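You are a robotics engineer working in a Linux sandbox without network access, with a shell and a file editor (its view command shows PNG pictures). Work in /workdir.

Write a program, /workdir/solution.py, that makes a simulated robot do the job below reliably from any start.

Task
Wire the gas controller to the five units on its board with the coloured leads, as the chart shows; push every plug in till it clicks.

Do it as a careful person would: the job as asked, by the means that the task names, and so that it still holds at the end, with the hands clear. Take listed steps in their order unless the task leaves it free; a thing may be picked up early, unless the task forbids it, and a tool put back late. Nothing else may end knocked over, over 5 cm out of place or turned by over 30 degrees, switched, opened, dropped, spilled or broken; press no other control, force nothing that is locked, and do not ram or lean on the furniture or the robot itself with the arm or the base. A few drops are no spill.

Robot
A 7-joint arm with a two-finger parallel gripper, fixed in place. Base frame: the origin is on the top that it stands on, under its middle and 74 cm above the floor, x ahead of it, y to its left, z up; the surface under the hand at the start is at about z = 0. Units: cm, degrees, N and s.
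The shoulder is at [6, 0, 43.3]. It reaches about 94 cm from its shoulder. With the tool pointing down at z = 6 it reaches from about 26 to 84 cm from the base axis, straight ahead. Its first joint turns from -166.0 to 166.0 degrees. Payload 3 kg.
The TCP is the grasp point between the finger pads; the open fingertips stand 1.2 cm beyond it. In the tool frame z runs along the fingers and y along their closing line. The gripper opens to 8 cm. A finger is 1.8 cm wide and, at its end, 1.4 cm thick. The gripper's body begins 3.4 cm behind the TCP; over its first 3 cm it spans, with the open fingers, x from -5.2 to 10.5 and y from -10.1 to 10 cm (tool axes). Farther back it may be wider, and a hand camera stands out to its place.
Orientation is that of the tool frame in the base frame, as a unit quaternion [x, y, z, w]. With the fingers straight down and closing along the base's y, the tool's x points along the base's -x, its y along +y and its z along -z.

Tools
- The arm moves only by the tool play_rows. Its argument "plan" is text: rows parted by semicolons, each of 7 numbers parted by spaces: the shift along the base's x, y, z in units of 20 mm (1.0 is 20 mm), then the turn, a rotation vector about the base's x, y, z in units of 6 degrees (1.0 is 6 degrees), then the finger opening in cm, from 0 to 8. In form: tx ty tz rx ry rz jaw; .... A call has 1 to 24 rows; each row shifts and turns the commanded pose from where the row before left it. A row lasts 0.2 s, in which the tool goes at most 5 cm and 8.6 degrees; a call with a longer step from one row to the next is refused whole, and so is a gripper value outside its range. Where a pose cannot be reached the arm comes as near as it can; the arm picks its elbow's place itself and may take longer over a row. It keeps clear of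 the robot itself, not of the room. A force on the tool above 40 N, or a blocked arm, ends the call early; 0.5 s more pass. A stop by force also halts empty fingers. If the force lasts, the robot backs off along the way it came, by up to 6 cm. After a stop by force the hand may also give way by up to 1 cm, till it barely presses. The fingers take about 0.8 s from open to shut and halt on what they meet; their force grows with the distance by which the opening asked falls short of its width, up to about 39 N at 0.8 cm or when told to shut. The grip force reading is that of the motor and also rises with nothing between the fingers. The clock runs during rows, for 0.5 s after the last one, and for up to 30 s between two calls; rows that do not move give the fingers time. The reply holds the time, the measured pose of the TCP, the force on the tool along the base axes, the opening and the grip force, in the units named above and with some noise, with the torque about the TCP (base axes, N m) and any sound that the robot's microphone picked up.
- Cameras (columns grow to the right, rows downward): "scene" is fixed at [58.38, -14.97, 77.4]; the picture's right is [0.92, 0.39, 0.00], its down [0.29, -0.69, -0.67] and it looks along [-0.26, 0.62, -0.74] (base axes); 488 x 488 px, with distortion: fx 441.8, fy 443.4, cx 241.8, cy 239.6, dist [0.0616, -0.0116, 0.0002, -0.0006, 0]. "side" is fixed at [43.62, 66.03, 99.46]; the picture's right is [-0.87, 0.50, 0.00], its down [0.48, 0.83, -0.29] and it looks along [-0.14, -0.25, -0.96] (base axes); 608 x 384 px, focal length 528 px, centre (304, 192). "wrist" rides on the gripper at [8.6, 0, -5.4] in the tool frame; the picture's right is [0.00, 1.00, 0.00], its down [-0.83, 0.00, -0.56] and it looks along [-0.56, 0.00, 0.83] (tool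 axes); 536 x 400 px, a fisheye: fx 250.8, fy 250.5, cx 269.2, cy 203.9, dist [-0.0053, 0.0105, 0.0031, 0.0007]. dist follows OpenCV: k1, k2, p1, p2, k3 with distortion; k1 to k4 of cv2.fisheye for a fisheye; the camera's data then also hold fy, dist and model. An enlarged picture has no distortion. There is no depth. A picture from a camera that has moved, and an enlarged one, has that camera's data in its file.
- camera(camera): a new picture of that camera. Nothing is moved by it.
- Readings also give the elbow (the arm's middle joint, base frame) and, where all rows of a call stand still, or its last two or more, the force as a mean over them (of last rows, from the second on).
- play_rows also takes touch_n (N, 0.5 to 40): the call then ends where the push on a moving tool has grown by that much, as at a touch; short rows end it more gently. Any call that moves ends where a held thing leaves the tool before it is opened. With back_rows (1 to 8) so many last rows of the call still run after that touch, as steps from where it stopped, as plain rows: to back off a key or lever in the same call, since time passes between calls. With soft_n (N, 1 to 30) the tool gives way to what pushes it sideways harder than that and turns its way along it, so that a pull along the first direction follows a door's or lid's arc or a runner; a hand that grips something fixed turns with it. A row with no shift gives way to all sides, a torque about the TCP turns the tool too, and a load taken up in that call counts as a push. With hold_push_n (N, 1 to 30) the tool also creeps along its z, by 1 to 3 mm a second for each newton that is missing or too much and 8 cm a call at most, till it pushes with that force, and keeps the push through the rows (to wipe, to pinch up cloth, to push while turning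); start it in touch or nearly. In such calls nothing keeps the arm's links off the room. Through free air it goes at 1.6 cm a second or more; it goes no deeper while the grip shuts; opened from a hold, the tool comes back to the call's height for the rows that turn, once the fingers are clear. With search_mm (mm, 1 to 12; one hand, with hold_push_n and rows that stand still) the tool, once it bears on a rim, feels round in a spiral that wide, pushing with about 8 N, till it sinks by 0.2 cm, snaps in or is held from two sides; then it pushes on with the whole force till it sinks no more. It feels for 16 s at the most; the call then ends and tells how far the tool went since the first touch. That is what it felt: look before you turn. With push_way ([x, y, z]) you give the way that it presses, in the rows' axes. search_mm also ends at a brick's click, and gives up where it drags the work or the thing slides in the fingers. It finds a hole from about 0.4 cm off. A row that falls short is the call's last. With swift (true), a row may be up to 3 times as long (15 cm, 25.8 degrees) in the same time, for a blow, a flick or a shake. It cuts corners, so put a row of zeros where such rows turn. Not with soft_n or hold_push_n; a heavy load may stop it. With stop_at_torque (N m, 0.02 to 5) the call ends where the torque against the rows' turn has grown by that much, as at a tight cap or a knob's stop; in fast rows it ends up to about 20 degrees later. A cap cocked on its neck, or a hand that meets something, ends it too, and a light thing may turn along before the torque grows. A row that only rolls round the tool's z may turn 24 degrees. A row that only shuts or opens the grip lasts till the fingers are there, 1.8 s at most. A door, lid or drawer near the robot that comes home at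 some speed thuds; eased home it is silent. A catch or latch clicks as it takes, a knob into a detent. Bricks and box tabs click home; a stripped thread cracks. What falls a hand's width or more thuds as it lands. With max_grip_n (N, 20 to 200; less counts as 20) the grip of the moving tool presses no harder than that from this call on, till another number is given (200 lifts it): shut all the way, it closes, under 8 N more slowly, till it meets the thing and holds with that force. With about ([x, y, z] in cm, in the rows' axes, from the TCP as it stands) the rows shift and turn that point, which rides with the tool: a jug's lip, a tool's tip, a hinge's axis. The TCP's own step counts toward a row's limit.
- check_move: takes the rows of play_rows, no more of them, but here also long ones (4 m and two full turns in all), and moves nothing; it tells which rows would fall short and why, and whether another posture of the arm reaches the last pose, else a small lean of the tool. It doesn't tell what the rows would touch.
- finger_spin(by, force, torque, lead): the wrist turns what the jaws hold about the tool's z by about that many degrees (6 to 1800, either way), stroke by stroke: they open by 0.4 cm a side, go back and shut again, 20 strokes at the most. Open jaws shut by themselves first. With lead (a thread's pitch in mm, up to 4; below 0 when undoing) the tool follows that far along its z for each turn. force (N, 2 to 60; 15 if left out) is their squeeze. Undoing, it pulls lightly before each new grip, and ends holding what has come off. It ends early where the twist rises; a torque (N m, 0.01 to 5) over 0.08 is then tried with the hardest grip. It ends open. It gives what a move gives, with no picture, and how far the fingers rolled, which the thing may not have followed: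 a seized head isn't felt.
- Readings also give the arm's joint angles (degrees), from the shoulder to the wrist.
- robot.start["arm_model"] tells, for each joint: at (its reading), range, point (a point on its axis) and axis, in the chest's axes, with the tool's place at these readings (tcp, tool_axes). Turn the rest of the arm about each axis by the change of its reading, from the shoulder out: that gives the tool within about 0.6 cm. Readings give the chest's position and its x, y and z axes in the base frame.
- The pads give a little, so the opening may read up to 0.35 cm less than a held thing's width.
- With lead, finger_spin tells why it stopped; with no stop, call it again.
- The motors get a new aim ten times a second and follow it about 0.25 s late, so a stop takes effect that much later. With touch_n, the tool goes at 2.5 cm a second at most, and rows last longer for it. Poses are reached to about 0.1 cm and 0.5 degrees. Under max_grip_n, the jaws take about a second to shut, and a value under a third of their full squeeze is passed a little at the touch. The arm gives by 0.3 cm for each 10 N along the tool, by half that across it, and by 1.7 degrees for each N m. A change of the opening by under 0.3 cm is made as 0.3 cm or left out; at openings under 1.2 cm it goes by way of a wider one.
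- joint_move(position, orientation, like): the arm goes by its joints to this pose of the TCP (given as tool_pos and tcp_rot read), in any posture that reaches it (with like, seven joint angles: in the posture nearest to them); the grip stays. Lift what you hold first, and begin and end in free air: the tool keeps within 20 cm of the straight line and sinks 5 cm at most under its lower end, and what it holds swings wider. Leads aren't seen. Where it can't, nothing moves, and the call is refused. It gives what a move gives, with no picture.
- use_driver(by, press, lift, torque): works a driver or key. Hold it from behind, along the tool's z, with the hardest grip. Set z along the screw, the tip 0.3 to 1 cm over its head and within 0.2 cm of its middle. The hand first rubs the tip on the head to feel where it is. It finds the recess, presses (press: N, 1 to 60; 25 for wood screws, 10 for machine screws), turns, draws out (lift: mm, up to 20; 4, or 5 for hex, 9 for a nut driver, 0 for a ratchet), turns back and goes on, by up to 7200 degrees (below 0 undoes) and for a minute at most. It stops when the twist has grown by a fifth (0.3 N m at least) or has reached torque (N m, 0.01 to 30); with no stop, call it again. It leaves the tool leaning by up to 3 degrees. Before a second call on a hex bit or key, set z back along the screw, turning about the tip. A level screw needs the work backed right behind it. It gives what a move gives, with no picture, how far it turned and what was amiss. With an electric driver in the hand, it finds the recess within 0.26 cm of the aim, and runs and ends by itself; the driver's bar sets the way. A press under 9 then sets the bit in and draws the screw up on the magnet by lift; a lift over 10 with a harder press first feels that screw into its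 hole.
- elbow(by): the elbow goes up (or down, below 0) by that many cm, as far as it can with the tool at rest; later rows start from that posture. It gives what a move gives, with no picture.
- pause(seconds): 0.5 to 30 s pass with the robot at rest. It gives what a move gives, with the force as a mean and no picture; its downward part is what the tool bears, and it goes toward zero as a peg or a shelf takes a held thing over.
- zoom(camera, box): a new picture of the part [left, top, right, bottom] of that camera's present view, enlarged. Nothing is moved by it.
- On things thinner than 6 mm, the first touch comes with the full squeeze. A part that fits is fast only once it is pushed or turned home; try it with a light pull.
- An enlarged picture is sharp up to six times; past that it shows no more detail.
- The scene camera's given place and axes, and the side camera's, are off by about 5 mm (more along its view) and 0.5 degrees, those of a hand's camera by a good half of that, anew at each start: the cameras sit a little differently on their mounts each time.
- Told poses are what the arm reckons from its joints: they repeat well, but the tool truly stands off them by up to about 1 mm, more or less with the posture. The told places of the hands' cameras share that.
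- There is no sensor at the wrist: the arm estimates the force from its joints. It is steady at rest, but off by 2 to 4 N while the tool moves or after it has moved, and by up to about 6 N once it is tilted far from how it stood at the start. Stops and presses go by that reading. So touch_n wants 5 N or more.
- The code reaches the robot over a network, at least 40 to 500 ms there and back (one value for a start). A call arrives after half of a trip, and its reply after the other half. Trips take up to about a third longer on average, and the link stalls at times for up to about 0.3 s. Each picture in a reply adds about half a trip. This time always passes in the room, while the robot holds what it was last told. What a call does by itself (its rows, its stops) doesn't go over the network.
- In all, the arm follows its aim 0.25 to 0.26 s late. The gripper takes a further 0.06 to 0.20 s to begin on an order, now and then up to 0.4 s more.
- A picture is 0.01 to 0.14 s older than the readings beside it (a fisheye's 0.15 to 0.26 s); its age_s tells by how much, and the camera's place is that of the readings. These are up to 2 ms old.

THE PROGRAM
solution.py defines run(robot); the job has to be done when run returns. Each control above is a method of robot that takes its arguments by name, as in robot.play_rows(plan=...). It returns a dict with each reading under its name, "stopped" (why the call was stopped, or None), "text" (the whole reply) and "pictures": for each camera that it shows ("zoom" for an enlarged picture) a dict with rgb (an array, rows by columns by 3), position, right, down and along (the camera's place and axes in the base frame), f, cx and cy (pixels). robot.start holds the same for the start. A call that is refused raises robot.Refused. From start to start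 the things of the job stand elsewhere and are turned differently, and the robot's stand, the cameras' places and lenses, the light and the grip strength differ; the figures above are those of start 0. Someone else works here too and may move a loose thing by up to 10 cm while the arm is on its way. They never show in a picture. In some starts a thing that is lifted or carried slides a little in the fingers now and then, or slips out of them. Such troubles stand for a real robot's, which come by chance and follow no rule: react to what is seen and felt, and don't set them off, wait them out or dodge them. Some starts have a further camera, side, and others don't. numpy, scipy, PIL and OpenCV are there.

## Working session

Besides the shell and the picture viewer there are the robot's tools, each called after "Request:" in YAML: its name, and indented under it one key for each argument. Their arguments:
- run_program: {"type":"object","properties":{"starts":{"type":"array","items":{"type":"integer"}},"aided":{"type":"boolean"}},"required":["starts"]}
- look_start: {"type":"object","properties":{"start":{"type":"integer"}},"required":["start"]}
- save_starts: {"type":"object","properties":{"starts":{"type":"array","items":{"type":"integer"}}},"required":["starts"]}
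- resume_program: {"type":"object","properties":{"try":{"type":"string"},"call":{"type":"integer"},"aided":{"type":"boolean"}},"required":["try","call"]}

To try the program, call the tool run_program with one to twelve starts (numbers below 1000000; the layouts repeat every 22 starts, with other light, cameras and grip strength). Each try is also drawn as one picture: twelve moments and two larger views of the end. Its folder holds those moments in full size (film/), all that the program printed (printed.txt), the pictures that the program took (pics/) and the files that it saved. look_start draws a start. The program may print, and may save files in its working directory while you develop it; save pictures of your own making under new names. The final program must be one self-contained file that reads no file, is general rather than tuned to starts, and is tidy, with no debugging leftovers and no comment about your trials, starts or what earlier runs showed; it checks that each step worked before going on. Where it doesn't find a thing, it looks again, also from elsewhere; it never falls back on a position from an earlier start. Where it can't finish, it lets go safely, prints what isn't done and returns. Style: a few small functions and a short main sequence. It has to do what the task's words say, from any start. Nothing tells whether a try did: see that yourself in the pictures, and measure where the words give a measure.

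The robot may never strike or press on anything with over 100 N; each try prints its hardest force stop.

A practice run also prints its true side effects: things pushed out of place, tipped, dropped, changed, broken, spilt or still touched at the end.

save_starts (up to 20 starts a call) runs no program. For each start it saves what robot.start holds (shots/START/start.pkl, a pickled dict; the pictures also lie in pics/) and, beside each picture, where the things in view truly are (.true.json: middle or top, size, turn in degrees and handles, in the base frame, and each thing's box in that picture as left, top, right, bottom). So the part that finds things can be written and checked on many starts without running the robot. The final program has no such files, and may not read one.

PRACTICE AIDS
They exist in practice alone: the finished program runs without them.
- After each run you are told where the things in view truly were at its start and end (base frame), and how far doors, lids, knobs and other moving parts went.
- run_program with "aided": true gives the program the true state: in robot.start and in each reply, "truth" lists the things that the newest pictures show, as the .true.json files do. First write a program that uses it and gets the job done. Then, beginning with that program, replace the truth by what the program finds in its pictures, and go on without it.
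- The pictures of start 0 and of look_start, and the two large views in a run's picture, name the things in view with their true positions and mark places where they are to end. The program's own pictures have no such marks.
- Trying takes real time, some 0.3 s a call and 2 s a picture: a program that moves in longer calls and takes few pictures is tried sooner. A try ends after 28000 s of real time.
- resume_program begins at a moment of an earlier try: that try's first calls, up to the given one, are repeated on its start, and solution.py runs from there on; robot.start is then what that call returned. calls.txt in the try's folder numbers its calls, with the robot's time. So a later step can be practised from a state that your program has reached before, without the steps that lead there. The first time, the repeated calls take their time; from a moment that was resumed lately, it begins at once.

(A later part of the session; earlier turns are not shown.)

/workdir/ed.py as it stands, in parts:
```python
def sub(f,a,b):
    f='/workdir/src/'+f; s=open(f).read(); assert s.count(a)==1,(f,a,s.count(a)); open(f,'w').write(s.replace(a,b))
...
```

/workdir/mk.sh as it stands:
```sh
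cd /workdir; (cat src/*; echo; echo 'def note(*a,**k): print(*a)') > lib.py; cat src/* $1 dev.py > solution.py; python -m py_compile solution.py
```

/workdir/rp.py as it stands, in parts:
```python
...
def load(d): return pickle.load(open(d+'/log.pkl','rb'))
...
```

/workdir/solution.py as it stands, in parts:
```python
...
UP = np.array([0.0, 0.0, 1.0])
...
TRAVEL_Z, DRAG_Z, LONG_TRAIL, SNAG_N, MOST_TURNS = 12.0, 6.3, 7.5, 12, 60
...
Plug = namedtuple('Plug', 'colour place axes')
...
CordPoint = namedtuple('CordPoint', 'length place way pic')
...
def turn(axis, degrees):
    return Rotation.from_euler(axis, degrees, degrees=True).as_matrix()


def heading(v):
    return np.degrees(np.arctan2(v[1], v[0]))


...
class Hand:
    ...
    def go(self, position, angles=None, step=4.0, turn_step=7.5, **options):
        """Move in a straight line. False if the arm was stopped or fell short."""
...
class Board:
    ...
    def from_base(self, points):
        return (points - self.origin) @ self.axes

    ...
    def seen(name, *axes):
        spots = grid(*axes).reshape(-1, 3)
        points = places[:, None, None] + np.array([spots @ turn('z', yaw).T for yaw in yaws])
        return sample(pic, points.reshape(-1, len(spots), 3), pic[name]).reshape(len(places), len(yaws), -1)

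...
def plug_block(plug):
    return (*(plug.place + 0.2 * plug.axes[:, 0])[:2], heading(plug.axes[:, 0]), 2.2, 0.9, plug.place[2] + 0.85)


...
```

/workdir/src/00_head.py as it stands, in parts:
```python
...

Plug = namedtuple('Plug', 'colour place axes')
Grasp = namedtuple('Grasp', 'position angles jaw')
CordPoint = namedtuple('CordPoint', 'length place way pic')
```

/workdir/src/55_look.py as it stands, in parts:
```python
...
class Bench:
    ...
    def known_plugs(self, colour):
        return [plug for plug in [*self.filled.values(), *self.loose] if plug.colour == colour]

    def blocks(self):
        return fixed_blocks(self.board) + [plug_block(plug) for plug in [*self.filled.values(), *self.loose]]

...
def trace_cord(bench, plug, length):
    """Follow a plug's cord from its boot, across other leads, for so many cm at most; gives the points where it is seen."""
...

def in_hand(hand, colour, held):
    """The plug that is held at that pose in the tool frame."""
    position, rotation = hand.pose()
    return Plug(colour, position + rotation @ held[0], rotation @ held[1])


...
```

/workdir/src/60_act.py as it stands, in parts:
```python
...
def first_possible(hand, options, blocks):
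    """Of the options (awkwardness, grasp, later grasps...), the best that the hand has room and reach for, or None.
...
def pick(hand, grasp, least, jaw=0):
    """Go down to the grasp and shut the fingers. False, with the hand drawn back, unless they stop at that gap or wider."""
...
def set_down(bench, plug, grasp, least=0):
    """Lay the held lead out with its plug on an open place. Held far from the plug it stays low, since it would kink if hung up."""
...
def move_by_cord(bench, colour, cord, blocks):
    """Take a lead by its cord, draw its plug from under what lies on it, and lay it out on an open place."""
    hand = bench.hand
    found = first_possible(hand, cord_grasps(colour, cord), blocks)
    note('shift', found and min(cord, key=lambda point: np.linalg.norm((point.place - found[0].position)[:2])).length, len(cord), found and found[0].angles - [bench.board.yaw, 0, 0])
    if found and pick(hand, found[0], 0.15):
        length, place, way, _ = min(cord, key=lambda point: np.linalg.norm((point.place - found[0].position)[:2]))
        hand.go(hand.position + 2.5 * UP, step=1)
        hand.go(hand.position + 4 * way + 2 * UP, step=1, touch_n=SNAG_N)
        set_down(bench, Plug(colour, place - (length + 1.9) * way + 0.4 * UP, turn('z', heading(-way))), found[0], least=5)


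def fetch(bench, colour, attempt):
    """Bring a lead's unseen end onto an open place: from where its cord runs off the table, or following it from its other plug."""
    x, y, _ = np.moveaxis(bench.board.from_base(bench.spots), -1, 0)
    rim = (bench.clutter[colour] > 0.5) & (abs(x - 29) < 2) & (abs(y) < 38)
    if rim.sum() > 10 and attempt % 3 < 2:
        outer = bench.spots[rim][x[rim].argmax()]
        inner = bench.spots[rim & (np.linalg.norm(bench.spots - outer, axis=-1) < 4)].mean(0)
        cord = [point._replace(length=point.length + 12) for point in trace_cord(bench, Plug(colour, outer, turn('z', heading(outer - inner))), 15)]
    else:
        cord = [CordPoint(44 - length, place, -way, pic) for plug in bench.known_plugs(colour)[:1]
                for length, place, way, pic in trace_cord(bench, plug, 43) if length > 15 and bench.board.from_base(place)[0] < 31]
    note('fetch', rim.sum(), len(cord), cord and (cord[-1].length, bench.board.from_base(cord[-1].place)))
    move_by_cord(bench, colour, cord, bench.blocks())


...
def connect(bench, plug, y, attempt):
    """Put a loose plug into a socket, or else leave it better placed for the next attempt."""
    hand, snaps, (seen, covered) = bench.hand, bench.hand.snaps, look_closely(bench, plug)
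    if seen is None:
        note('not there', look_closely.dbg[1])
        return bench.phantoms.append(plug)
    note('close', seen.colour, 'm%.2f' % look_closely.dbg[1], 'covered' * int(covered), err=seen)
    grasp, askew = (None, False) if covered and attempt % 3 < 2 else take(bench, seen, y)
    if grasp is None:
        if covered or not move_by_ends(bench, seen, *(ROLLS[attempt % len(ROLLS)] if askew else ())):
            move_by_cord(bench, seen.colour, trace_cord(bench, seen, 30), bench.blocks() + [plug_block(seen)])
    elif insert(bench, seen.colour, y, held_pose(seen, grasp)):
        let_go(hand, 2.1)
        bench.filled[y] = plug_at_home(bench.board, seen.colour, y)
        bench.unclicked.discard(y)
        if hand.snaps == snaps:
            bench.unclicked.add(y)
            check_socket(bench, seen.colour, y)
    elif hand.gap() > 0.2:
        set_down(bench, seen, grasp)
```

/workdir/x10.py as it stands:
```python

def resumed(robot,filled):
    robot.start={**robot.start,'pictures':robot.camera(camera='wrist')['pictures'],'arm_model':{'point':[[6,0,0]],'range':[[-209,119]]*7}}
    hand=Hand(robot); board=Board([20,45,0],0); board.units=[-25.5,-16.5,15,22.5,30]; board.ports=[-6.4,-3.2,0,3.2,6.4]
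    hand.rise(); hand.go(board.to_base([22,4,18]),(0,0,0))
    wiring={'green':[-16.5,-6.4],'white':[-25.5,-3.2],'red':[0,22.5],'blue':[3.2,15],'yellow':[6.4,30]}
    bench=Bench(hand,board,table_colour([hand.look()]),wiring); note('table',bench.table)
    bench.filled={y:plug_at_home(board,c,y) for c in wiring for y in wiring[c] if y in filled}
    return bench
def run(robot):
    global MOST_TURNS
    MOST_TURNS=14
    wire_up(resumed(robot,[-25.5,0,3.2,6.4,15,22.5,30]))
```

```bash
cd /workdir && for s in 68 84 87; do echo "## $s"; grep -B6 -A1 "shift None" runs/045_start$s/notes.txt | cut -c1-150 | head -34; done
```

```text
## 68
131  rock [-0.09  0.05  0.02] [14.   2.6 -0.5] 1
142 loose g(24,23) g(23,-24) y(20,19) w(12,12) y(17,-28) r(4,-17) w(12,-36) r(4,30) 
142 == red to 23 0
146 close red m1.00 
146 nograsp
170 byends 0 None
174 shift None 30 None
181 loose g(24,23) g(23,-24) y(20,19) w(12,12) y(17,-28) r(4,-17) r(4,30) w(12,-36) 
181 == red to 23 1
185 close red m1.00 
185 nograsp
209 byends 0 None
213 shift None 30 None
220 loose g(24,23) g(23,-24) y(20,19) w(12,12) y(17,-28) r(4,-17) w(12,-36) r(4,30) 
220 == red to 23 2
224 close red m1.00 
224 nograsp
248 byends 0 None
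252 shift None 30 None
259 loose g(24,23) g(23,-24) y(20,19) w(12,12) y(17,-28) r(4,-17) w(12,-36) r(4,30) 
259 == red to 23 3
263 close red m1.00 
263 nograsp
288 byends 0 None
292 shift None 30 None
299 loose g(24,23) g(23,-24) y(20,19) w(12,12) y(17,-28) r(4,-17) w(12,-36) r(4,30) 
299 == red to 23 4
303 close red m1.00 
303 nograsp
328 byends 0 None
332 shift None 30 None
339 loose g(24,23) g(23,-24) y(20,19) w(12,12) y(17,-28) r(4,-17) w(12,-36) r(4,30) 
## 84
52 loose g(23,-23) g(27,24) w(16,20) w(14,-27) y(5,13) r(9,-20) b(2,-13) r(7,27) y(4,-34) b(5,34) 
52 == blue to 15 0
56 close blue m0.88 
71    ! row 11: TOUCH [-2.5, 0.1, 1.1] [24.8 78.5  2. ]
74 grasp [ 77.81  12.   -11.81] gap 1.52 [-1.2 -1.   0.4] cover 0.00 
113 byends 1 None
117 shift None 30 None
124 loose g(23,-23) g(27,24) w(16,20) w(14,-27) r(9,-20) b(4,34) y(6,14) b(2,-13) r(7,27) y(4,-34) 
124 == blue to 15 1
128 close blue m0.89 
159 grasp [ 68.89  12.   -10.31] gap 1.52 [-1.  -1.2  2.5] cover 0.00 
198 byends -1 None
202 shift None 30 None
209 loose g(27,24) g(23,-23) w(16,20) w(14,-27) b(2,-13) r(9,-20) y(6,13) b(4,34) r(7,27) y(4,-34) 
209 == blue to 15 2
213 close blue m0.90 
243    ! w 9 (row 9: the arm is stretched; short by 0.4 cm and 0.0 degrees) [-0.8, 0.0, 0.6] [24.5 78.5  2.3]
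246 grasp [ 78.89   7.   -10.31] gap 1.5 [-1.6  0.6  0.4] cover 0.00 
282 byends 1 None
286 shift None 30 None
293 loose g(27,24) g(23,-23) w(16,20) w(14,-27) r(9,-20) b(2,-13) y(6,14) r(7,27) b(4,35) y(4,-34) 
293 == blue to 15 3
297 close blue m0.91 
324 nograsp
350 byends 0 None
354 shift None 30 None
361 loose g(27,24) g(23,-23) w(16,20) w(14,-27) r(9,-20) y(6,13) b(2,-13) r(7,27) y(5,-33) b(4,34) 
361 == blue to 15 4
365 close blue m0.90 
398    ! w 8 (row 8: the arm is stretched; short by 0.4 cm and 0.0 degrees) [-0.9, -0.1, 0.1] [24.2 78.6  2.7]
398 missed 2.71 [-0.   -0.19  0.62]
426 byends 0 None
430 shift None 30 None
437 loose g(27,24) g(23,-23) w(14,-27) w(16,20) r(9,-20) y(6,14) b(2,-13) r(7,27) y(5,-33) b(4,34) 
## 87
249  rock [-0.13 -0.16  0.14] [12.8  3.2 -2.7] 1
261 loose g(23,-24) g(29,23) w(17,-27) w(1,17) r(11,-4) r(8,39) 
261 == red to 22 0
265 close red m1.00 
335 nograsp
374 byends 0 None
448 shift None 29 None
455 loose g(22,-24) g(29,23) w(17,-27) w(1,17) r(11,-4) r(8,39) 
455 == red to 22 1
459 close red m1.00 
529 nograsp
568 byends 0 None
642 shift None 30 None
649 loose g(23,-24) g(29,23) w(17,-27) w(1,17) r(11,-4) r(8,39) 
649 == red to 22 2
653 close red m1.00 
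723 nograsp
762 byends 0 None
836 shift None 30 None
843 loose g(23,-24) g(29,23) w(17,-27) w(1,17) r(11,-4) r(8,39) 
843 == red to 22 3
847 close red m1.00 
917 nograsp
956 byends 0 None
1030 shift None 30 None
1037 loose g(22,-24) g(29,23) w(17,-27) w(1,17) r(11,-4) r(8,39) 
1037 == red to 22 4
1041 close red m1.00 
1111 nograsp
1150 byends 0 None
1224 shift None 30 None
1231 loose g(23,-24) g(29,23) w(17,-27) w(1,17) r(11,-4) r(8,39) 
```

```bash
cd /workdir && for s in 68 84 87; do echo "## $s"; n=$(grep -n "shift None" runs/045_start$s/notes.txt | tail -1 | cut -d: -f1); tail -n +$n runs/045_start$s/notes.txt | grep -v "rock\|push\|hold\|socket" | cut -c1-170 | head -26; done; cat src/50_room.py
```

```text
## 68
332 shift None 30 None
339 loose g(24,23) g(23,-24) y(20,19) w(12,12) y(17,-28) r(4,-17) w(12,-36) r(4,30) 
339 == red to 0 0
343 close red m1.00 
351 grasp [-91.82 -12.     0.9 ] gap 1.73 [-2.8 -0.1  5.6] cover 0.00 
381 loose g(24,23) g(23,-24) y(20,19) w(12,12) y(17,-28) w(12,-36) r(2,32) 
381 == red to 23 5
385 close red m0.99 
385 nograsp
409 byends 0 None
414 shift 19 30 [-18.33   0.     0.  ]
422 lay [-6.67 26.48  0.65] -> [8.25 8.25 0.8 ] hand [20.25 -6.41  1.48] -32 -36
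436 loose g(24,23) g(23,-24) y(20,18) y(17,-29) w(13,12) w(12,-35) r(6,12) 
436 == red to 23 6
440 close red m1.00 
448 grasp [-45.    -7.     4.42] gap 1.73 [-2.  -0.7  1.3] cover 0.00 
476 loose g(24,23) g(23,-24) y(20,18) y(17,-29) w(12,-35) w(13,12) 
476 == white to -26 0
480 close white m0.91 
488 grasp [-92.43   0.   -20.75] gap 1.73 [-1.9 -0.8 -2.7] cover 0.00 
520 loose g(24,23) g(23,-24) y(20,18) y(17,-29) w(13,12) 
520 == white to -3 0
524 close white m0.94 
532 grasp [-91.32   0.     5.27] gap 1.7 [-0.9 -1.6 -0.8] cover 0.00 
534    ! row 4: the held thing left the tool [-2.4, -1.6, 0.3] [32.8 55.9  8.1]
543 loose g(24,23) g(23,-24) y(20,18) y(17,-29) w(14,13) 
## 84
430 shift None 30 None
437 loose g(27,24) g(23,-23) w(14,-27) w(16,20) r(9,-20) y(6,14) b(2,-13) r(7,27) y(5,-33) b(4,34) 
437 == blue to 3 0
441 close blue m0.95 
449 grasp [-98.32 -17.   -10.8 ] gap 1.56 [1.9 2.1 8.1] cover 0.00 
457 byends 1 [(array([  3.28, -13.07,   2.21]), array([-187.29,   -1.44,  -48.  ])), (array([18.99,  3.36,  2.45]), array([-153.06,    0.  ,   26.  ]))]
464   ends 2.67
473 untwist [ 113.   39.  -62.  121.   46.   49. -158.]
474    -> [  45.    5.    2.  130.   -0.   45. -132.]
480 loose g(27,24) g(23,-23) b(20,3) w(16,20) w(14,-27) r(9,-20) r(7,27) y(5,-33) b(2,43) y(5,13) 
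480 == blue to 3 1
484 close blue m1.00 
492 grasp [-48.12   0.   -10.16] gap 1.73 [-0.9  0.8  0.9] cover 0.00 
520 short 9
526 loose g(23,-23) g(27,24) w(16,20) w(14,-27) y(6,14) r(9,-20) r(7,27) b(1,39) y(4,-33) 
526 == blue to 15 5
530 close blue m0.99 
583 nograsp
605 byends 0 None
610 shift 20 30 [-55.55   0.     0.  ]
618 lay [-1.27 37.42  0.65] -> [10.75 16.75  0.8 ] hand [21.76 -2.18  1.48] -4 -25
632 loose g(23,-23) g(27,24) w(16,20) w(14,-27) y(6,14) r(9,-20) b(9,15) r(8,27) y(5,-33) 
632 == yellow to 30 0
636 close yellow m1.00 
644 grasp [-96.27 -17.    -1.03] gap 1.7 [-3.6  2.7  8.4] cover 0.00 
674 loose g(27,24) g(23,-23) w(16,20) w(14,-27) y(8,-9) r(9,-20) b(11,17) r(8,27) 
## 87
1224 shift None 30 None
1231 loose g(23,-24) g(29,23) w(17,-27) w(1,17) r(11,-4) r(8,39) 
1231 == red to 0 0
1235 close red m0.99 
1243 grasp [55.11  0.    6.64] gap 1.71 [ 1.1 -1.9  0.3] cover 0.00 
1270 loose g(22,-24) g(29,23) w(17,-27) w(1,17) r(10,35) 
1270 == red to 22 5
1274 close red m1.00 
1344 nograsp
1383 byends 0 None
1392 shift 4 30 [-62.91   0.     8.  ]
1400 lay [10.21 34.73  0.85] -> [18.25 23.75  0.8 ] hand [14.8  18.88  1.48] -62 56
1414 loose g(23,-24) g(29,23) w(17,-27) r(15,26) w(1,17) 
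1414 == red to 22 6
1418 close red m1.00 
1426 grasp [-78.42   0.     6.38] gap 1.73 [-2.8  1.9  1.8] cover 0.00 
1454 loose g(23,-24) g(29,23) w(17,-27) w(1,17) 
1454 == white to -25 0
1458 close white m0.99 
1466 grasp [-81.23   0.   -20.16] gap 1.73 [ 2.4 -0.4 -0.7] cover 0.00 
1494 loose g(22,-24) g(29,23) w(4,12) 
1494 == white to -3 0
1498 close white m0.92 
1506 grasp [-62.44 -12.     6.58] gap 1.73 [-0.5 -0.1  0.9] cover 0.00 
1533 loose g(23,-24) g(29,23) 
1533 == green to -16 0


# ---------------------------------------------------------------- room for the hand

def fixed_blocks(board):
    """What the hand must keep off, as rows of (x, y, yaw, half length, half width, top)."""
    blocks = [(-5, 2, 5, 32, BOARD_TOP), (-4, 0, 4, 8.6, UNIT_TOP), (-6, 0, 2.2, 8.6, 6.9)]
    for y, top in zip(board.units, FITTING_TOPS):
        blocks += [(-2.2, y, 2.2, 2.8, UNIT_TOP), (-2.5, y, *((1.0, 1.6) if top > 6.2 else (2.0, 2.0)), top)]
    stand = (0, 4.8, 0, 14.3, 17.2, 10.2)
    return [(*board.to_base([x, y, 0])[:2], board.yaw, *rest) for x, y, *rest in blocks] + [stand]


def plug_block(plug):
    return (*(plug.place + 0.2 * plug.axes[:, 0])[:2], heading(plug.axes[:, 0]), 2.2, 0.9, plug.place[2] + 0.85)


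def clearance(grasp, blocks):
    """The least distance of the hand's underside from the table and the blocks, in cm; below 0 where it is in them."""
    finger = grid([-0.9, 0, 0.9], [0, 0.5, 1], np.linspace(1.2, -3.4, 8))
    finger[..., 1] = grasp.jaw / 2 + finger[..., 1] * (1.15 + 0.3 * (1.2 - finger[..., 2]))
    palm = grid(np.linspace(-2.5, 2.5, 6), np.linspace(-10.2, 10.2, 28), [-3.2])
    camera = grid(np.linspace(-5.3, 10.6, 20), np.linspace(-3, 3, 7), [-3.2])
    points = np.concatenate([part.reshape(-1, 3) for part in (finger, finger * [1, -1, 1], palm, camera)])
    x, y, z = (grasp.position + points @ tool_rotation(grasp.angles).T).T[:, :, None]
    bx, by, yaw, length, width, top = np.array(blocks).T
    along = ((x - bx) + 1j * (y - by)) * np.exp(-1j * np.radians(yaw))
    return min(z.min(), np.max([abs(along.real) - length, abs(along.imag) - width, z - top], 0).min())


def grasp_at(point, angles, jaw):
    """The grasp that has the middle of the finger pads at a point."""
    return Grasp(point - PAD_MIDDLE * tool_rotation(angles)[:, 2], np.array(angles, float), jaw)


def grasps_along(point, direction, rolls, twists, lifts, jaw):
    """Ways to take a thing that lies along a direction, with the camera behind it or ahead: (awkwardness, grasp)."""
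    for side, leans in ((-1, (8, 0, 15, -6, 21, -12)), (1, (-12, -22, 0, -32, 10))):
        for lean, roll, twist, lift in itertools.product(leans, rolls, twists, lifts):
            angles = (heading(side * direction) + twist, roll, lean - side * pitch(direction))
            cost = abs(lean - leans[0]) / 8 + abs(roll) / 5 + abs(twist) / 6 + lift / 0.15
            yield cost, grasp_at(point + lift * UP, angles, jaw(twist))


def by_ends(plug, side, lean, lift):
    """The grasp that has the fingertips on the plug's end faces, just clear of its nose and its boot."""
    angles = (heading(plug.axes[:, 0]) + 90 * side, -side * pitch(plug.axes[:, 0]), lean)
    return grasp_at(plug.place + lift * UP - 1.45 * tool_rotation(angles)[:, 2], angles, 4.0)


def held_pose(plug, grasp):
    """The plug's pose in the tool frame, once the pads have squared it up."""
    rotation = tool_rotation(grasp.angles)
    nose = rotation.T @ plug.axes[:, 0] * [1, 0, 1]
    nose /= np.linalg.norm(nose)
    left = np.array([0, -np.sign(nose[0]), 0])
    return rotation.T @ (plug.place - grasp.position) * [1, 0, 1], np.array([nose, left, np.cross(nose, left)]).T


def plug_at_home(board, colour, y):
    return Plug(colour, board.to_base([HOME_DEPTH, y, SOCKET_Z]), turn('z', board.yaw + 180))


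def tool_for(plug, held):
    """The grasp that puts a plug, held at that pose in the tool frame, at its pose."""
    rotation = plug.axes @ held[1].T
    return Grasp(plug.place - rotation @ held[0], tool_angles(rotation), 1.8)
```

```bash
cd /workdir && python - <<'E'
from ed import *
sub('55_look.py','''def in_hand(hand, colour, held):''','''def trace_back(bench, colour):
    """Follow a cord from the lead's other plug; the points are reckoned from the end that is sought."""
    return [CordPoint(44 - length, place, -way, pic) for plug in bench.known_plugs(colour)[:1]
            for length, place, way, pic in trace_cord(bench, plug, 43) if length > 15 and bench.board.from_base(place)[0] < 31]


def in_hand(hand, colour, held):''')
sub('60_act.py','''        cord = [CordPoint(44 - length, place, -way, pic) for plug in bench.known_plugs(colour)[:1]
                for length, place, way, pic in trace_cord(bench, plug, 43) if length > 15 and bench.board.from_base(place)[0] < 31]
''','''        cord = trace_back(bench, colour)
''')
sub('60_act.py','''and lay it out on an open place."""
    hand = bench.hand
    found = first_possible(hand, cord_grasps''','''and lay it out on an open place. False if it can't be taken."""
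    hand = bench.hand
    found = first_possible(hand, cord_grasps''')
sub('60_act.py','''    if found and pick(hand, found[0], 0.15):
        length, place, way, _ = min(cord, key=lambda point: np.linalg.norm((point.place - found[0].position)[:2]))
        hand.go(hand.position + 2.5 * UP, step=1)
        hand.go(hand.position + 4 * way + 2 * UP, step=1, touch_n=SNAG_N)
        set_down(bench, Plug(colour, place - (length + 1.9) * way + 0.4 * UP, turn('z', heading(-way))), found[0], least=5)
''','''    if not (found and pick(hand, found[0], 0.15)):
        return False
    length, place, way, _ = min(cord, key=lambda point: np.linalg.norm((point.place - found[0].position)[:2]))
    hand.go(hand.position + 2.5 * UP, step=1)
    hand.go(hand.position + 4 * way + 2 * UP, step=1, touch_n=SNAG_N)
    set_down(bench, Plug(colour, place - (length + 1.9) * way + 0.4 * UP, turn('z', heading(-way))), found[0], least=5)
    return True
''')
sub('60_act.py','''            move_by_cord(bench, seen.colour, trace_cord(bench, seen, 30), bench.blocks() + [plug_block(seen)])
''','''            blocks = bench.blocks() + [plug_block(seen)]
            if not move_by_cord(bench, seen.colour, trace_cord(bench, seen, 30), blocks):
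                move_by_cord(bench, seen.colour, trace_back(bench, seen.colour), blocks)
''')
E
sh mk.sh x10.py; grep -n MOST_TURNS solution.py
```

```text
37:TRAVEL_Z, DRAG_Z, LONG_TRAIL, SNAG_N, MOST_TURNS = 12.0, 6.3, 7.5, 12, 60
1137:    for _ in range(MOST_TURNS):
1189:    global MOST_TURNS
1190:    MOST_TURNS=14
```

Request:
resume_program:
  try: "046_start4409"
  call: 597

```text
start 4409: the program ran to its end; ended at 1228 s after 235 calls; force stops 0; side effects: none; picture: runs/048_start4409/film.png
truly, at the start (base frame, cm): white lead middle [35.0, 39.9, 0.3]; white plug middle [37.2, 16.1, 0.8], turned -177.0 degrees; white plug middle [30.0, 63.2, 0.8], turned 15.0 degrees; green lead middle [37.4, 53.5, 0.3]; green plug middle [40.5, 29.8, 0.8], turned -173.0 degrees; green plug middle [34.3, 77.2, 0.8], turned 7.0 degrees; blue lead middle [26.6, 53.8, 0.4]; blue plug middle [25.6, 30.2, 0.8], turned -179.0 degrees; blue plug middle [28.5, 77.5, 0.8], turned 0.0 degrees; red lead middle [24.5, 43.2, 0.4]; red plug middle [23.9, 19.4, 0.8], turned -178.0 degrees; red plug middle [26.5, 67.0, 0.8], turned -9.0 degrees; yellow lead middle [30.5, 46.3, 0.3]; yellow plug middle [28.2, 22.5, 0.8], turned 174.0 degrees; yellow plug middle [32.9, 70.1, 0.8], turned -6.0 degrees; wiring chart middle [-4.5, 52.0, 13.3], turned 95.0 degrees
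truly, at the end (base frame, cm): white lead middle [32.7, 31.5, 1.6]; white plug middle [21.1, 19.5, 3.4], turned 90.0 degrees; white plug middle [21.1, 41.8, 3.4], turned 92.0 degrees; green lead middle [33.6, 32.4, 1.7]; green plug middle [21.1, 28.5, 3.4], turned 89.0 degrees; green plug middle [21.1, 38.6, 3.4], turned 89.0 degrees; blue lead middle [32.5, 55.1, 1.5]; blue plug middle [21.1, 48.1, 3.4], turned 88.0 degrees; blue plug middle [21.1, 60.0, 3.4], turned 92.0 degrees; red lead middle [32.0, 54.7, 1.2]; red plug middle [21.2, 45.0, 3.4], turned 90.0 degrees; red plug middle [21.1, 67.5, 3.4], turned 90.0 degrees; yellow lead middle [30.5, 58.8, 1.9]; yellow plug middle [21.2, 51.3, 3.4], turned 87.0 degrees; yellow plug middle [21.2, 74.9, 3.4], turned 87.0 degrees; wiring chart middle [-4.5, 52.0, 13.3], turned 95.0 degrees
```

```bash
cd /workdir && cut -c1-170 runs/048_start4409/notes.txt | grep -v "rock\|push"
```

```text
4 table [4.6  4.25 4.04]
11 loose g(21,-14) g(14,33) w(15,16) 
11 == white to -3 0
15 close white m0.85 covered
17 shift None 0 None
24 shift 16 19 [-104.    0.    0.]
32 lay [17.87 16.57  0.65] -> [15.75  1.25  0.8 ] hand [ 13.3  -16.48   1.48] 6 9
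46 loose g(21,-14) w(19,1) g(14,33) 
46 == white to -3 1
50 close white m1.00 
58 grasp [-68.61   0.     5.94] gap 1.52 [-1.7  0.3  1.3] cover 0.00 
66 byends -1 [(array([20.94,  2.11,  2.82]), array([198.55,   0.71, -48.  ])), (array([15.53, -1.54,  2.45]), array([147.8,  -0. ,  26. ]))]
73 missed 0.0 [ 0.01  0.02 -0.01]
82 shift 3 30 [-64.61   0.     8.  ]
90 lay [19.36  1.3   1.42] -> [21.75 12.25  0.8 ] hand [19.4   7.87  1.48] -54 41
94    ! row 8: TOUCH [-2.6, 1.8, 1.3] [39.4 52.9  2.1]
104 loose w(22,13) g(21,-14) g(14,33) 
104 == white to -3 2
108 close white m0.97 
116 grasp [-121.76    0.      5.09] gap 1.7 [-0.3  0.3  0.5] cover 0.00 
121 hold white m1.00 [-0.5  -0.14 -0.09]
143 loose g(21,-14) g(14,33) 
143 == green to -16 0
147 close green m1.00 
155 grasp [-86.45   0.    -7.92] gap 1.7 [-2.   2.7 -0.2] cover 0.00 
160 hold green m1.00 [ 0.3   0.15 -0.17]
183 loose g(17,21) 
183 == green to -6 0
187 close green m0.99 
195 grasp [-76.15   0.     5.48] gap 1.74 [-2.3  2.1 -2. ] cover 0.00 
200 hold green m1.00 [-0.32 -0.17 -0.25]
217 socket white m0.82 [ 0.04  0.25 -0.  ]
219 socket green m0.90 [0.05 0.18 0.  ]
221 socket green m0.87 [-0.03  0.17  0.  ]
223 socket white m0.84 [-0.01  0.28 -0.  ]
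225 socket red m0.87 [ 0.02  0.24 -0.  ]
227 socket blue m0.87 [-0.02  0.16  0.  ]
229 socket yellow m0.87 [-0.03  0.12  0.  ]
231 socket blue m0.85 [-0.07  0.25  0.  ]
233 socket red m0.88 [-0.05  0.21  0.  ]
235 socket yellow m0.88 [-0.02  0.25  0.01]
```

View /workdir/runs/048_start4409/film.png

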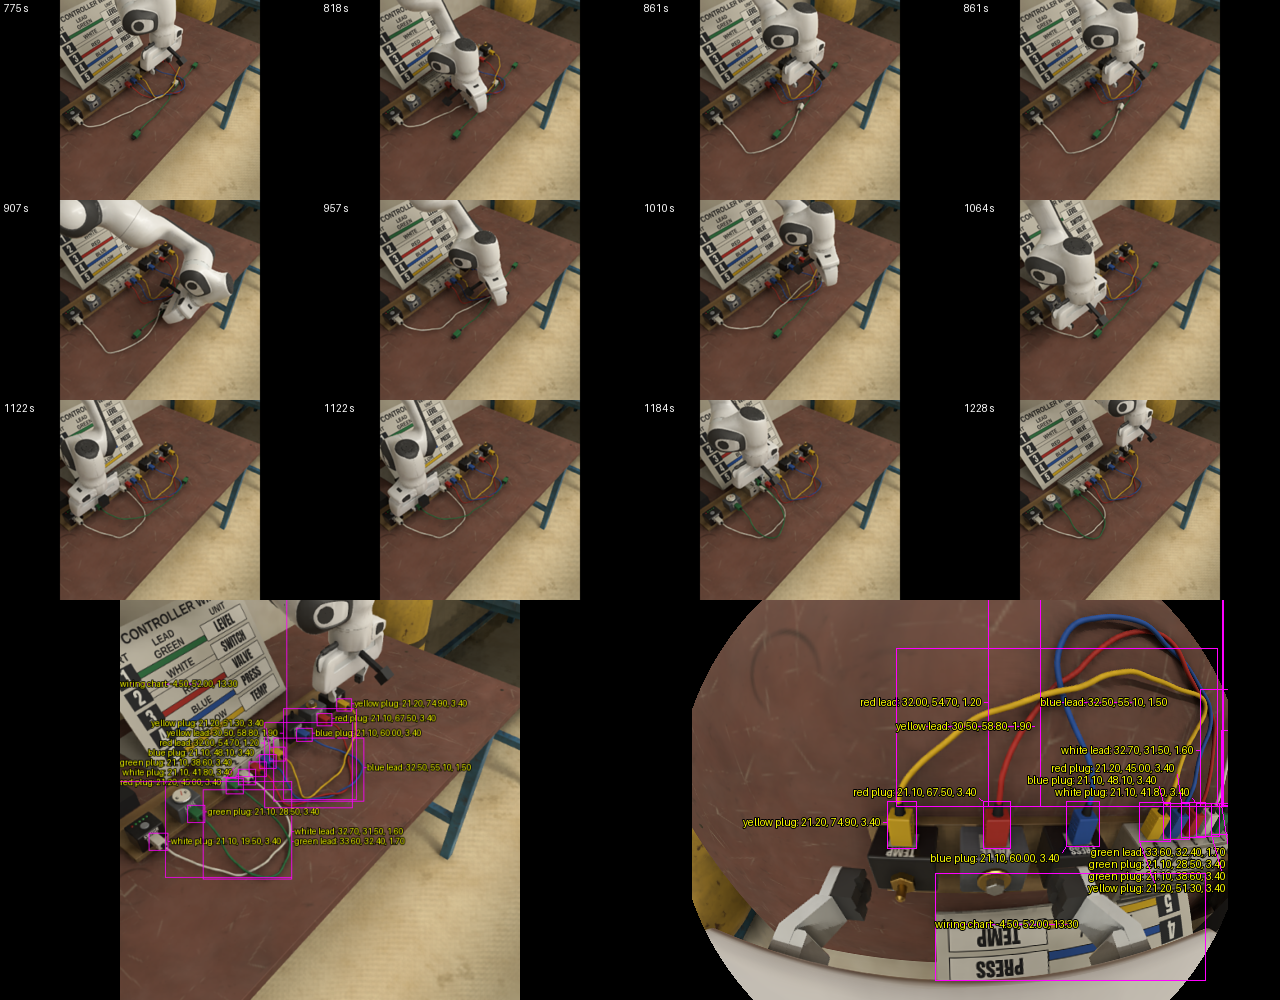

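```bash
cd /workdir && python strip.py && cp solution.py final_v2.py && rm -rf src_v6 && cp -r src src_v6 && diff final_v1.py final_v2.py; head -c 1500 runs/046_start1100/calls.txt; wc -l solution.py; python - <<'E'
print([(s,s%22) for s in (22001,24202,26403,28605,30807,33009,35210,37411,39613,41815,44021,46218)])
E
```

```text
1148 lines, longest 148
751a752,757
> def trace_back(bench, colour):
>     """Follow a cord from the lead's other plug; the points are reckoned from the end that is sought."""
>     return [CordPoint(44 - length, place, -way, pic) for plug in bench.known_plugs(colour)[:1]
>             for length, place, way, pic in trace_cord(bench, plug, 43) if length > 15 and bench.board.from_base(place)[0] < 31]
> 
> 
921c927
<     """Take a lead by its cord, draw its plug from under what lies on it, and lay it out on an open place."""
---
>     """Take a lead by its cord, draw its plug from under what lies on it, and lay it out on an open place. False if it can't be taken."""
924,928c930,936
<     if found and pick(hand, found[0], 0.15):
<         length, place, way, _ = min(cord, key=lambda point: np.linalg.norm((point.place - found[0].position)[:2]))
<         hand.go(hand.position + 2.5 * UP, step=1)
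<         hand.go(hand.position + 4 * way + 2 * UP, step=1, touch_n=SNAG_N)
<         set_down(bench, Plug(colour, place - (length + 1.9) * way + 0.4 * UP, turn('z', heading(-way))), found[0], least=5)
---
>     if not (found and pick(hand, found[0], 0.15)):
>         return False
>     length, place, way, _ = min(cord, key=lambda point: np.linalg.norm((point.place - found[0].position)[:2]))
>     hand.go(hand.position + 2.5 * UP, step=1)
>     hand.go(hand.position + 4 * way + 2 * UP, step=1, touch_n=SNAG_N)
>     set_down(bench, Plug(colour, place - (length + 1.9) * way + 0.4 * UP, turn('z', heading(-way))), found[0], least=5)
>     return True
940,941c948
<         cord = [CordPoint(44 - length, place, -way, pic) for plug in bench.known_plugs(colour)[:1]
<                 for length, place, way, pic in trace_cord(bench, plug, 43) if length > 15 and bench.board.from_base(place)[0] < 31]
---
>         cord = trace_back(bench, colour)
1058c1065,1067
<             move_by_cord(bench, seen.colour, trace_cord(bench, seen, 30), bench.blocks() + [plug_block(seen)])
---
>             blocks = bench.blocks() + [plug_block(seen)]
>             if not move_by_cord(bench, seen.colour, trace_cord(bench, seen, 30), blocks):
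>                 move_by_cord(bench, seen.colour, trace_back(bench, seen.colour), blocks)
1 2.0 s play_rows
2 5.4 s play_rows
3 8.6 s play_rows
4 19.9 s play_rows
5 19.9 s zoom
6 22.2 s play_rows
7 22.3 s zoom
8 24.6 s play_rows
9 24.7 s zoom
10 27.7 s play_rows
11 27.8 s zoom
12 29.9 s play_rows
13 30.0 s zoom
14 32.4 s play_rows
15 32.5 s zoom
16 35.7 s play_rows
17 35.8 s camera
18 38.2 s play_rows
19 38.3 s zoom
20 40.4 s play_rows
21 42.8 s play_rows
22 42.8 s camera
23 45.6 s play_rows
24 45.7 s camera
25 48.3 s play_rows
26 48.4 s camera
27 50.4 s play_rows
28 50.4 s camera
29 53.2 s play_rows
30 53.3 s camera
31 55.8 s play_rows
32 55.9 s camera
33 57.8 s play_rows
34 57.9 s zoom
35 59.5 s play_rows
36 59.6 s zoom
37 61.6 s play_rows
38 61.7 s zoom
39 63.3 s play_rows
40 63.4 s zoom
41 63.8 s check_move
42 66.9 s play_rows
43 70.1 s play_rows
44 73.9 s play_rows
45 75.1 s play_rows
46 76.3 s play_rows
47 79.1 s play_rows
48 80.8 s play_rows
49 85.6 s play_rows
50 91.3 s play_rows
51 95.3 s play_rows
52 97.5 s play_rows
53 99.1 s play_rows
54 101.1 s play_rows
55 104.8 s play_rows
56 106.4 s play_rows
57 109.9 s play_rows
58 113.3 s play_rows
59 113.4 s camera
60 116.1 s play_rows
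61 116.2 s camera
62 118.9 s play_rows
63 119.0 s camera
64 121.3 s play_rows
65 121.3 s camera
66 124.1 s play_rows
67 124.2 s camera
68 126.7 s play_rows
69 126.7 s camera
70 128.8 s play_rows
71 128.9 s zoom
72 130.6 s play_rows
73 130.6 s zoom
74 131.1 s check_move
75 134.8 s play_rows
76 139.0 s play_rows
77 140.2 s play_rows
78 141.4 s play_rows
79 144.2 s play_rows
80 146.31148 solution.py
[(22001, 1), (24202, 2), (26403, 3), (28605, 5), (30807, 7), (33009, 9), (35210, 10), (37411, 11), (39613, 13), (41815, 15), (44021, 21), (46218, 18)]
```

```bash
cd /workdir && sed -n '/^class Hand/,/^# -----/p' solution.py
```

```text
class Hand:
    """The robot, with its commanded pose, its last readings and its corrected hand camera."""

    def __init__(self, robot):
        self.robot, self.now, self.jaw, self.snaps, self.pops, self.misses = robot, robot.start, 8.0, 0, 0, []
        self.lens = robot.start['pictures']['wrist']
        position, rotation = self.pose()
        self.mount = rotation.T @ (self.lens['position'] - position)
        self.mount_axes = np.array([self.lens[k] for k in CAMERA_AXES]) @ rotation
        self.mount_error = np.zeros(6)
        self.shoulder = np.array(robot.start['arm_model']['point'][0])
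        self.wrist_middle = np.mean(robot.start['arm_model']['range'][6])
        self.accept_pose()

    def pose(self):
        return np.array(self.now['tool_pos'], float), Rotation.from_quat(self.now['tcp_rot']).as_matrix()

    def force(self):
        return np.array(self.now['ft_force'], float)

    def accept_pose(self):
        self.position, rotation = self.pose()
        self.angles = tool_angles(rotation)

    def bearing(self, position):
        return heading(position - self.shoulder)

    def wrist_angle(self, position, yaw, near=0.0):
        """How far the last joint stands from the middle of its range at a pose, if the arm isn't twisted."""
        return near + wrap(self.bearing(position) - yaw + 180 - self.wrist_middle - near)

    def rows(self, poses, step, turn_step):
        """Rows that lead through the poses (position, angles), and the angles that they end at."""
        rows, here, now = [], self.position, self.angles
        wrist = self.wrist_angle(here, now[0], self.now['joint angles'][6] - self.wrist_middle)
        for position, angles in poses:
            position, angles = np.array(position, float), np.array(angles, float)
            swing = wrap(angles[0] - now[0])
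            wrist += wrap(self.bearing(position) - self.bearing(here)) - swing
            long_way = 360 * np.sign(wrist) * (abs(wrist) > 195 and abs(swing) > 10)
            wrist, angles[0] = wrist - long_way, now[0] + swing + long_way
            n = int(np.ceil(max(1, np.linalg.norm(position - here) / step, np.linalg.norm(angles - now) / turn_step)))
            path = [tool_rotation(a) for a in np.linspace(now, angles, n + 1)]
            rows += [self.row((position - here) / n, Rotation.from_matrix(b @ a.T).as_rotvec(degrees=True))
                     for a, b in zip(path, path[1:])]
            here, now = position, angles
        return rows, now

    def row(self, shift=(0, 0, 0), twist=(0, 0, 0)):
        return ' '.join('%.4f' % v for v in [*np.divide(shift, 2), *np.divide(twist, 6), self.jaw])

    def still(self, count):
        return [self.row()] * count

    def play(self, rows, **options):
        self.now = self.robot.play_rows(plan='; '.join(rows), **options)
        self.snaps += 'snap' in self.now['text']
        self.pops += 'pop' in self.now['text']
        return not self.now['stopped'] and 'out of reach' not in self.now['text']

    def can_reach(self, *poses):
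        return 'fall short' not in self.robot.check_move(plan='; '.join(self.rows(poses, 40, 60)[0]))['text']

    def go(self, position, angles=None, step=4.0, turn_step=7.5, **options):
        """Move in a straight line. False if the arm was stopped or fell short."""
        position = np.array(position, float)
        rows, angles = self.rows([(position, self.angles if angles is None else angles)], step, turn_step)
        rows += self.still(2)
        if not all(self.play(part, **options) for part in np.array_split(rows, -(-len(rows) // 24))):
            self.accept_pose()
            return False
        self.position, self.angles = position, angles
        return True

    def settle(self, position, angles):
        """Go to a pose in free air, and take out what is left of the error."""
        if not self.go(position, angles):
            return False
        self.accept_pose()
        return self.go(position, angles)

    def rise(self, z=TRAVEL_Z, **options):
        return self.go([*self.position[:2], max(z, self.position[2])], **options)

    def is_twisted(self):
        joints = self.now['joint angles']
        return abs(joints[2]) > 60 or abs(joints[4]) > 85 or joints[5] < 0

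    def untwist(self, position, angles):
        """Go by the joints to a pose in free air, into the arm's plain posture; stay if there is no way."""
        like = [self.bearing(position), 0, 0, 125, 0, 45, self.wrist_middle + self.wrist_angle(position, angles[0])]
        orientation = Rotation.from_matrix(tool_rotation(angles)).as_quat()
        with suppress(self.robot.Refused):
            self.now = self.robot.joint_move(position=position.tolist(), orientation=orientation.tolist(), like=[*map(float, like)])
        self.accept_pose()

    def gap(self):
        return self.now['finger_gap']

    def holds_flat(self):
        """Whether the fingers hold a plug by its narrow sides, as it has to go into a socket."""
        return -0.1 < self.gap() - FLAT_GAP < 0.2

    def grip(self, jaw):
        self.jaw = jaw
        self.play(self.still(4))
        return self.gap()

    def camera_at(self, pose, error):
        shifted = Rotation.from_rotvec(error[3:], degrees=True).apply(self.mount_axes) @ pose[1].T
        return dict(zip(CAMERA_AXES, shifted), position=pose[0] + pose[1] @ (self.mount + error[:3]))

    def corrected(self, pic, error=None):
        """The picture with the camera's place put right by the measured error of its mount."""
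        error = self.mount_error if error is None else error
        told, rotation = pic['told'], pic['pose'][1]
        twist = Rotation.from_rotvec(rotation @ error[3:], degrees=True)
        axes = {k: twist.apply(told[k]) for k in CAMERA_AXES}
        return {**pic, **axes, 'position': told['position'] + rotation @ error[:3]}

    def look(self, at=None, reach=None):
        """A hand-camera picture: the whole view, or enlarged to so many cm around a point."""
        if at is None:
            pic = self.robot.camera(camera='wrist')['pictures']['wrist']
        else:
            view = {**self.lens, **self.camera_at(self.pose(), self.mount_error)}
            half = float(np.clip(view['f'] * np.arctan(reach / np.linalg.norm(at - view['position'])), 45, 150))
            middle = np.clip(project(view, at), half, np.array(view['rgb'].shape[1::-1]) - half)
            box = [int(v) for v in (*(middle - half), *(middle + half))]
            pic = self.robot.zoom(camera='wrist', box=box)['pictures']['zoom']
        return self.corrected({**pic, 'told': pic, 'pose': self.pose()})


def board_guesses(pics):
    """Likely poses of the board, best first, from its outline and colours in the fixed cameras."""
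    span, near = np.arange(-100.0, 101), grid(np.arange(-40, 41), np.arange(-40, 41))
    maps = np.zeros((4, len(span), len(span)), np.float32)
    for pic in pics:
        r, g, b = np.log(cv2.blur(pic['rgb'], (3, 3)) + 8.0).transpose(2, 0, 1)
        red = (r - g > 0.2) & (r - g > 1.3 * (g - b))
        if not red.any():
            continue
        wood = (g - b > 0.35) & (r - g > 0.18) & ~red
        grey, light = (abs(r - g) < 0.2) & (abs(g - b) < 0.3), g - np.median(g[red])
        for k, (mask, z) in enumerate([(red, 0), (wood, BOARD_TOP), (grey & (light > 0.2), UNIT_TOP), (light < -0.2, UNIT_TOP)]):
            maps[k] += sample(pic, grid(span, span, [z])[:, :, 0], mask)
    guesses = []
    for yaw in range(-180, 180, 4):
        u, v = (near @ turn('z', yaw)[:2, :2]).transpose(2, 0, 1)
        board = (u > -10) & (u < 0) & (abs(v - 2) < 32)
        front = (u > 1) & (u < 20) & (abs(v - 2) < 34)
        box = board & (u > -8) & (abs(v) < 8)
        units = board & (u > -4) & (abs(v) > 12)
        kernels = [front / front.sum() - board / board.sum(), 2 * board / board.sum(), box / box.sum(), units / units.sum()]
        score = sum(cv2.filter2D(m, -1, k, borderType=cv2.BORDER_CONSTANT) for m, k in zip(maps, kernels))
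        i, j = np.unravel_index(score.argmax(), score.shape)
        guesses.append((score[i, j], np.array([span[i], span[j], 0.0]), yaw))
    best = []
    for _, origin, yaw in sorted(guesses, key=lambda g: -g[0]):
        if all(np.linalg.norm(origin - o) > 12 or abs(wrap(yaw - y)) > 20 for o, y in best):
            best.append((origin, yaw))
    return best[:3]


class Board:
    """Frame at the foot of the middle port: x out of the sockets, y along them, z up."""

    def __init__(self, origin, yaw):
        self.origin, self.yaw, self.axes = np.array(origin, float), yaw, turn('z', yaw)
        self.ports, self.units = [], []

    def to_base(self, points):
        return self.origin + np.asarray(points, float) @ self.axes.T

    def from_base(self, points):
        return (points - self.origin) @ self.axes

    def socket(self, y):
        return self.to_base([0, y, SOCKET_Z])


def socket_pixels(pic, board):
    """Pixels and rough board places of the socket-sized dark rectangles with a pale border."""
    cell = 0.03
    middle = board.from_base(pic['position'] + 20 * pic['along'])[1]
    face = board.to_base(grid([0], np.arange(middle - 18, middle + 18, cell), np.arange(-1, 9, cell))[0])
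    grey = cv2.GaussianBlur(sample(pic, face).mean(2), (0, 0), 1.5)
    dark = grey < 0.55 * ndimage.maximum_filter(grey, int(1.5 / cell))
    labels, _ = ndimage.label(ndimage.binary_opening(dark, iterations=2))
    found = []
    for k, box in enumerate(ndimage.find_objects(labels), 1):
        blob = ndimage.binary_fill_holes(labels[box] == k)
        spread = np.argwhere(blob).std(0) * cell * 12 ** 0.5
        if np.abs(np.log(spread / SOCKET_SIZE + 1e-6)).max() > 0.25 or blob.sum() * cell ** 2 < 0.97 * spread.prod():
            continue
        point = face[box][blob].mean(0)
        ray = point - pic['position']
        found.append((project(pic, point), board.from_base(point + ray * (SOCKET_Z - point[2]) / ray[2])))
    return found


def line_up_views(hand, pics, board):
    """The sockets seen, as (place along the board, picture, pixel), with each picture's places shifted onto those before it."""
    seen = []
    for pic in pics:
        found = [(y, pixel) for pixel, (x, y, _) in socket_pixels(hand.corrected(pic), board) if abs(x) < 4]
        shift = min(np.arange(-2.5, 2.6, 0.1),
                    key=lambda shift: abs(shift) / 5 + sum(min([1.6] + [abs(y + shift - s[0]) for s in seen]) for y, _ in found))
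        seen += [(y + shift, pic, pixel) for y, pixel in found]
    return sorted(seen, key=lambda s: s[0])


def fit_board(hand, pics, board):
    """Fit the row of sockets and the hand camera's mounting error to the pictures. None if they don't show it."""
    seen = line_up_views(hand, pics, board)
    places = np.array([s[0] for s in seen])
    which = np.r_[0, np.cumsum(np.diff(places) > 1.6)]
    if which[-1] != 9:
        return None

    def moved(p):
        return Board(board.to_base([p[6], 0, 0]), board.yaw + p[7])

    def misfit(p):
        errors = [(project(hand.corrected(pic, p[:6]), moved(p).socket(p[8 + k])) - pixel) * 20 / pic['f'] / 0.04
                  for (_, pic, pixel), k in zip(seen, which)]
        return np.r_[np.ravel(errors), p[:3] / 0.25, p[3:6] / 0.25]

    fit = least_squares(misfit, np.r_[np.zeros(8), [places[which == k].mean() for k in range(10)]], loss='soft_l1')
    row = fit.x[8:]
    first = np.argmin([row[k + 4] - row[k] for k in range(6)])
    if abs(row[first + 4] - row[first] - 4 * PORT_PITCH) > 0.4 or np.median(abs(fit.fun)) > 2:
        return None
    hand.mount_error = fit.x[:6]
    ports = row[first:first + 5]
    board = Board(moved(fit.x).to_base([0, ports.mean(), 0]), board.yaw + fit.x[7])
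    board.ports = list(PORT_PITCH * np.arange(-2, 3))
    board.units = [y - ports.mean() for y in row if y not in ports]
    return board


# ---------------------------------------------------------------- the leads
```

```bash
cd /workdir && grep -h "heard\|held thing" runs/04[0-8]_start*/notes.txt | cut -c1-140 | head -20; python - <<'E'
import pickle
L=pickle.load(open('runs/045_start71/log.pkl','rb'))
for n,k,r in L:
    if 'thud' in r['text'] or 'left the tool' in r['text']: print(r['stopped']); print(r['text']); print('--')
E
```

```text
534    ! row 4: the held thing left the tool [-2.4, -1.6, 0.3] [32.8 55.9  8.1]
407    ! row 7: the held thing left the tool [1.3, 1.3, -1.5] [44.5 14.3 10.8]
407     ['heard: thud']
527    ! row 4: the held thing left the tool [-0.6, -1.9, 0.5] [37.8 38.4  8.2]
712    ! row 7: the held thing left the tool [-3.8, -0.9, -1.2] [44.2 62.2 10.2]
stopped in row 7: the held thing left the tool; the commanded pose is now the measured one
time: 757.9
tool_pos: [44.53, 14.34, 10.79]
tcp_rot: [0.709, -0.699, 0.063, 0.063]
ft_force: [1.3, 1.3, -1.5]
torque: [-0.21, 0.13, -0.03]
finger_gap: 0.0
finger_force: 27.2
joint angles: [71.1, 33.2, -37.1, 145.7, 40.8, 17.3, -93.3]
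elbow: [18.11, 20.01, 66.2]
joints allow a turn about the tool's z of: [230.0, -180.0]
chest position: [-0.01, 0.0, 43.32]
chest axes: [[1.0, 0.0, 0.0], [0.0, 1.0, 0.0], [0.0, 0.0, 1.0]]
heard: thud
stopped in row 7: the held thing left the tool; the commanded pose is now the measured one
--
```

```bash
cd /workdir && python - <<'E'
from ed import *
sub('20_hand.py','''        self.pops += 'pop' in self.now['text']
''','''        self.pops += 'pop' in self.now['text']
        for sign, warning in MISHAPS:
            if sign in self.now['text']:
                print(warning)
''')
sub('00_head.py','''
Plug = namedtuple(''','''
# What the operator is warned of, by the words in the robot's reply.
MISHAPS = (('left the tool', 'Warning: a lead slipped out of the fingers.'), ('thud', 'Warning: something was heard to fall.'))

Plug = namedtuple(''')
E
python strip.py && cp solution.py final_v2.py && rm -rf src_v6 && cp -r src src_v6 && python -m py_compile solution.py && grep -n "note(\|dbg\|open(\|pickle\|truth" solution.py; echo ok
```

```text
1154 lines, longest 148
ok
```

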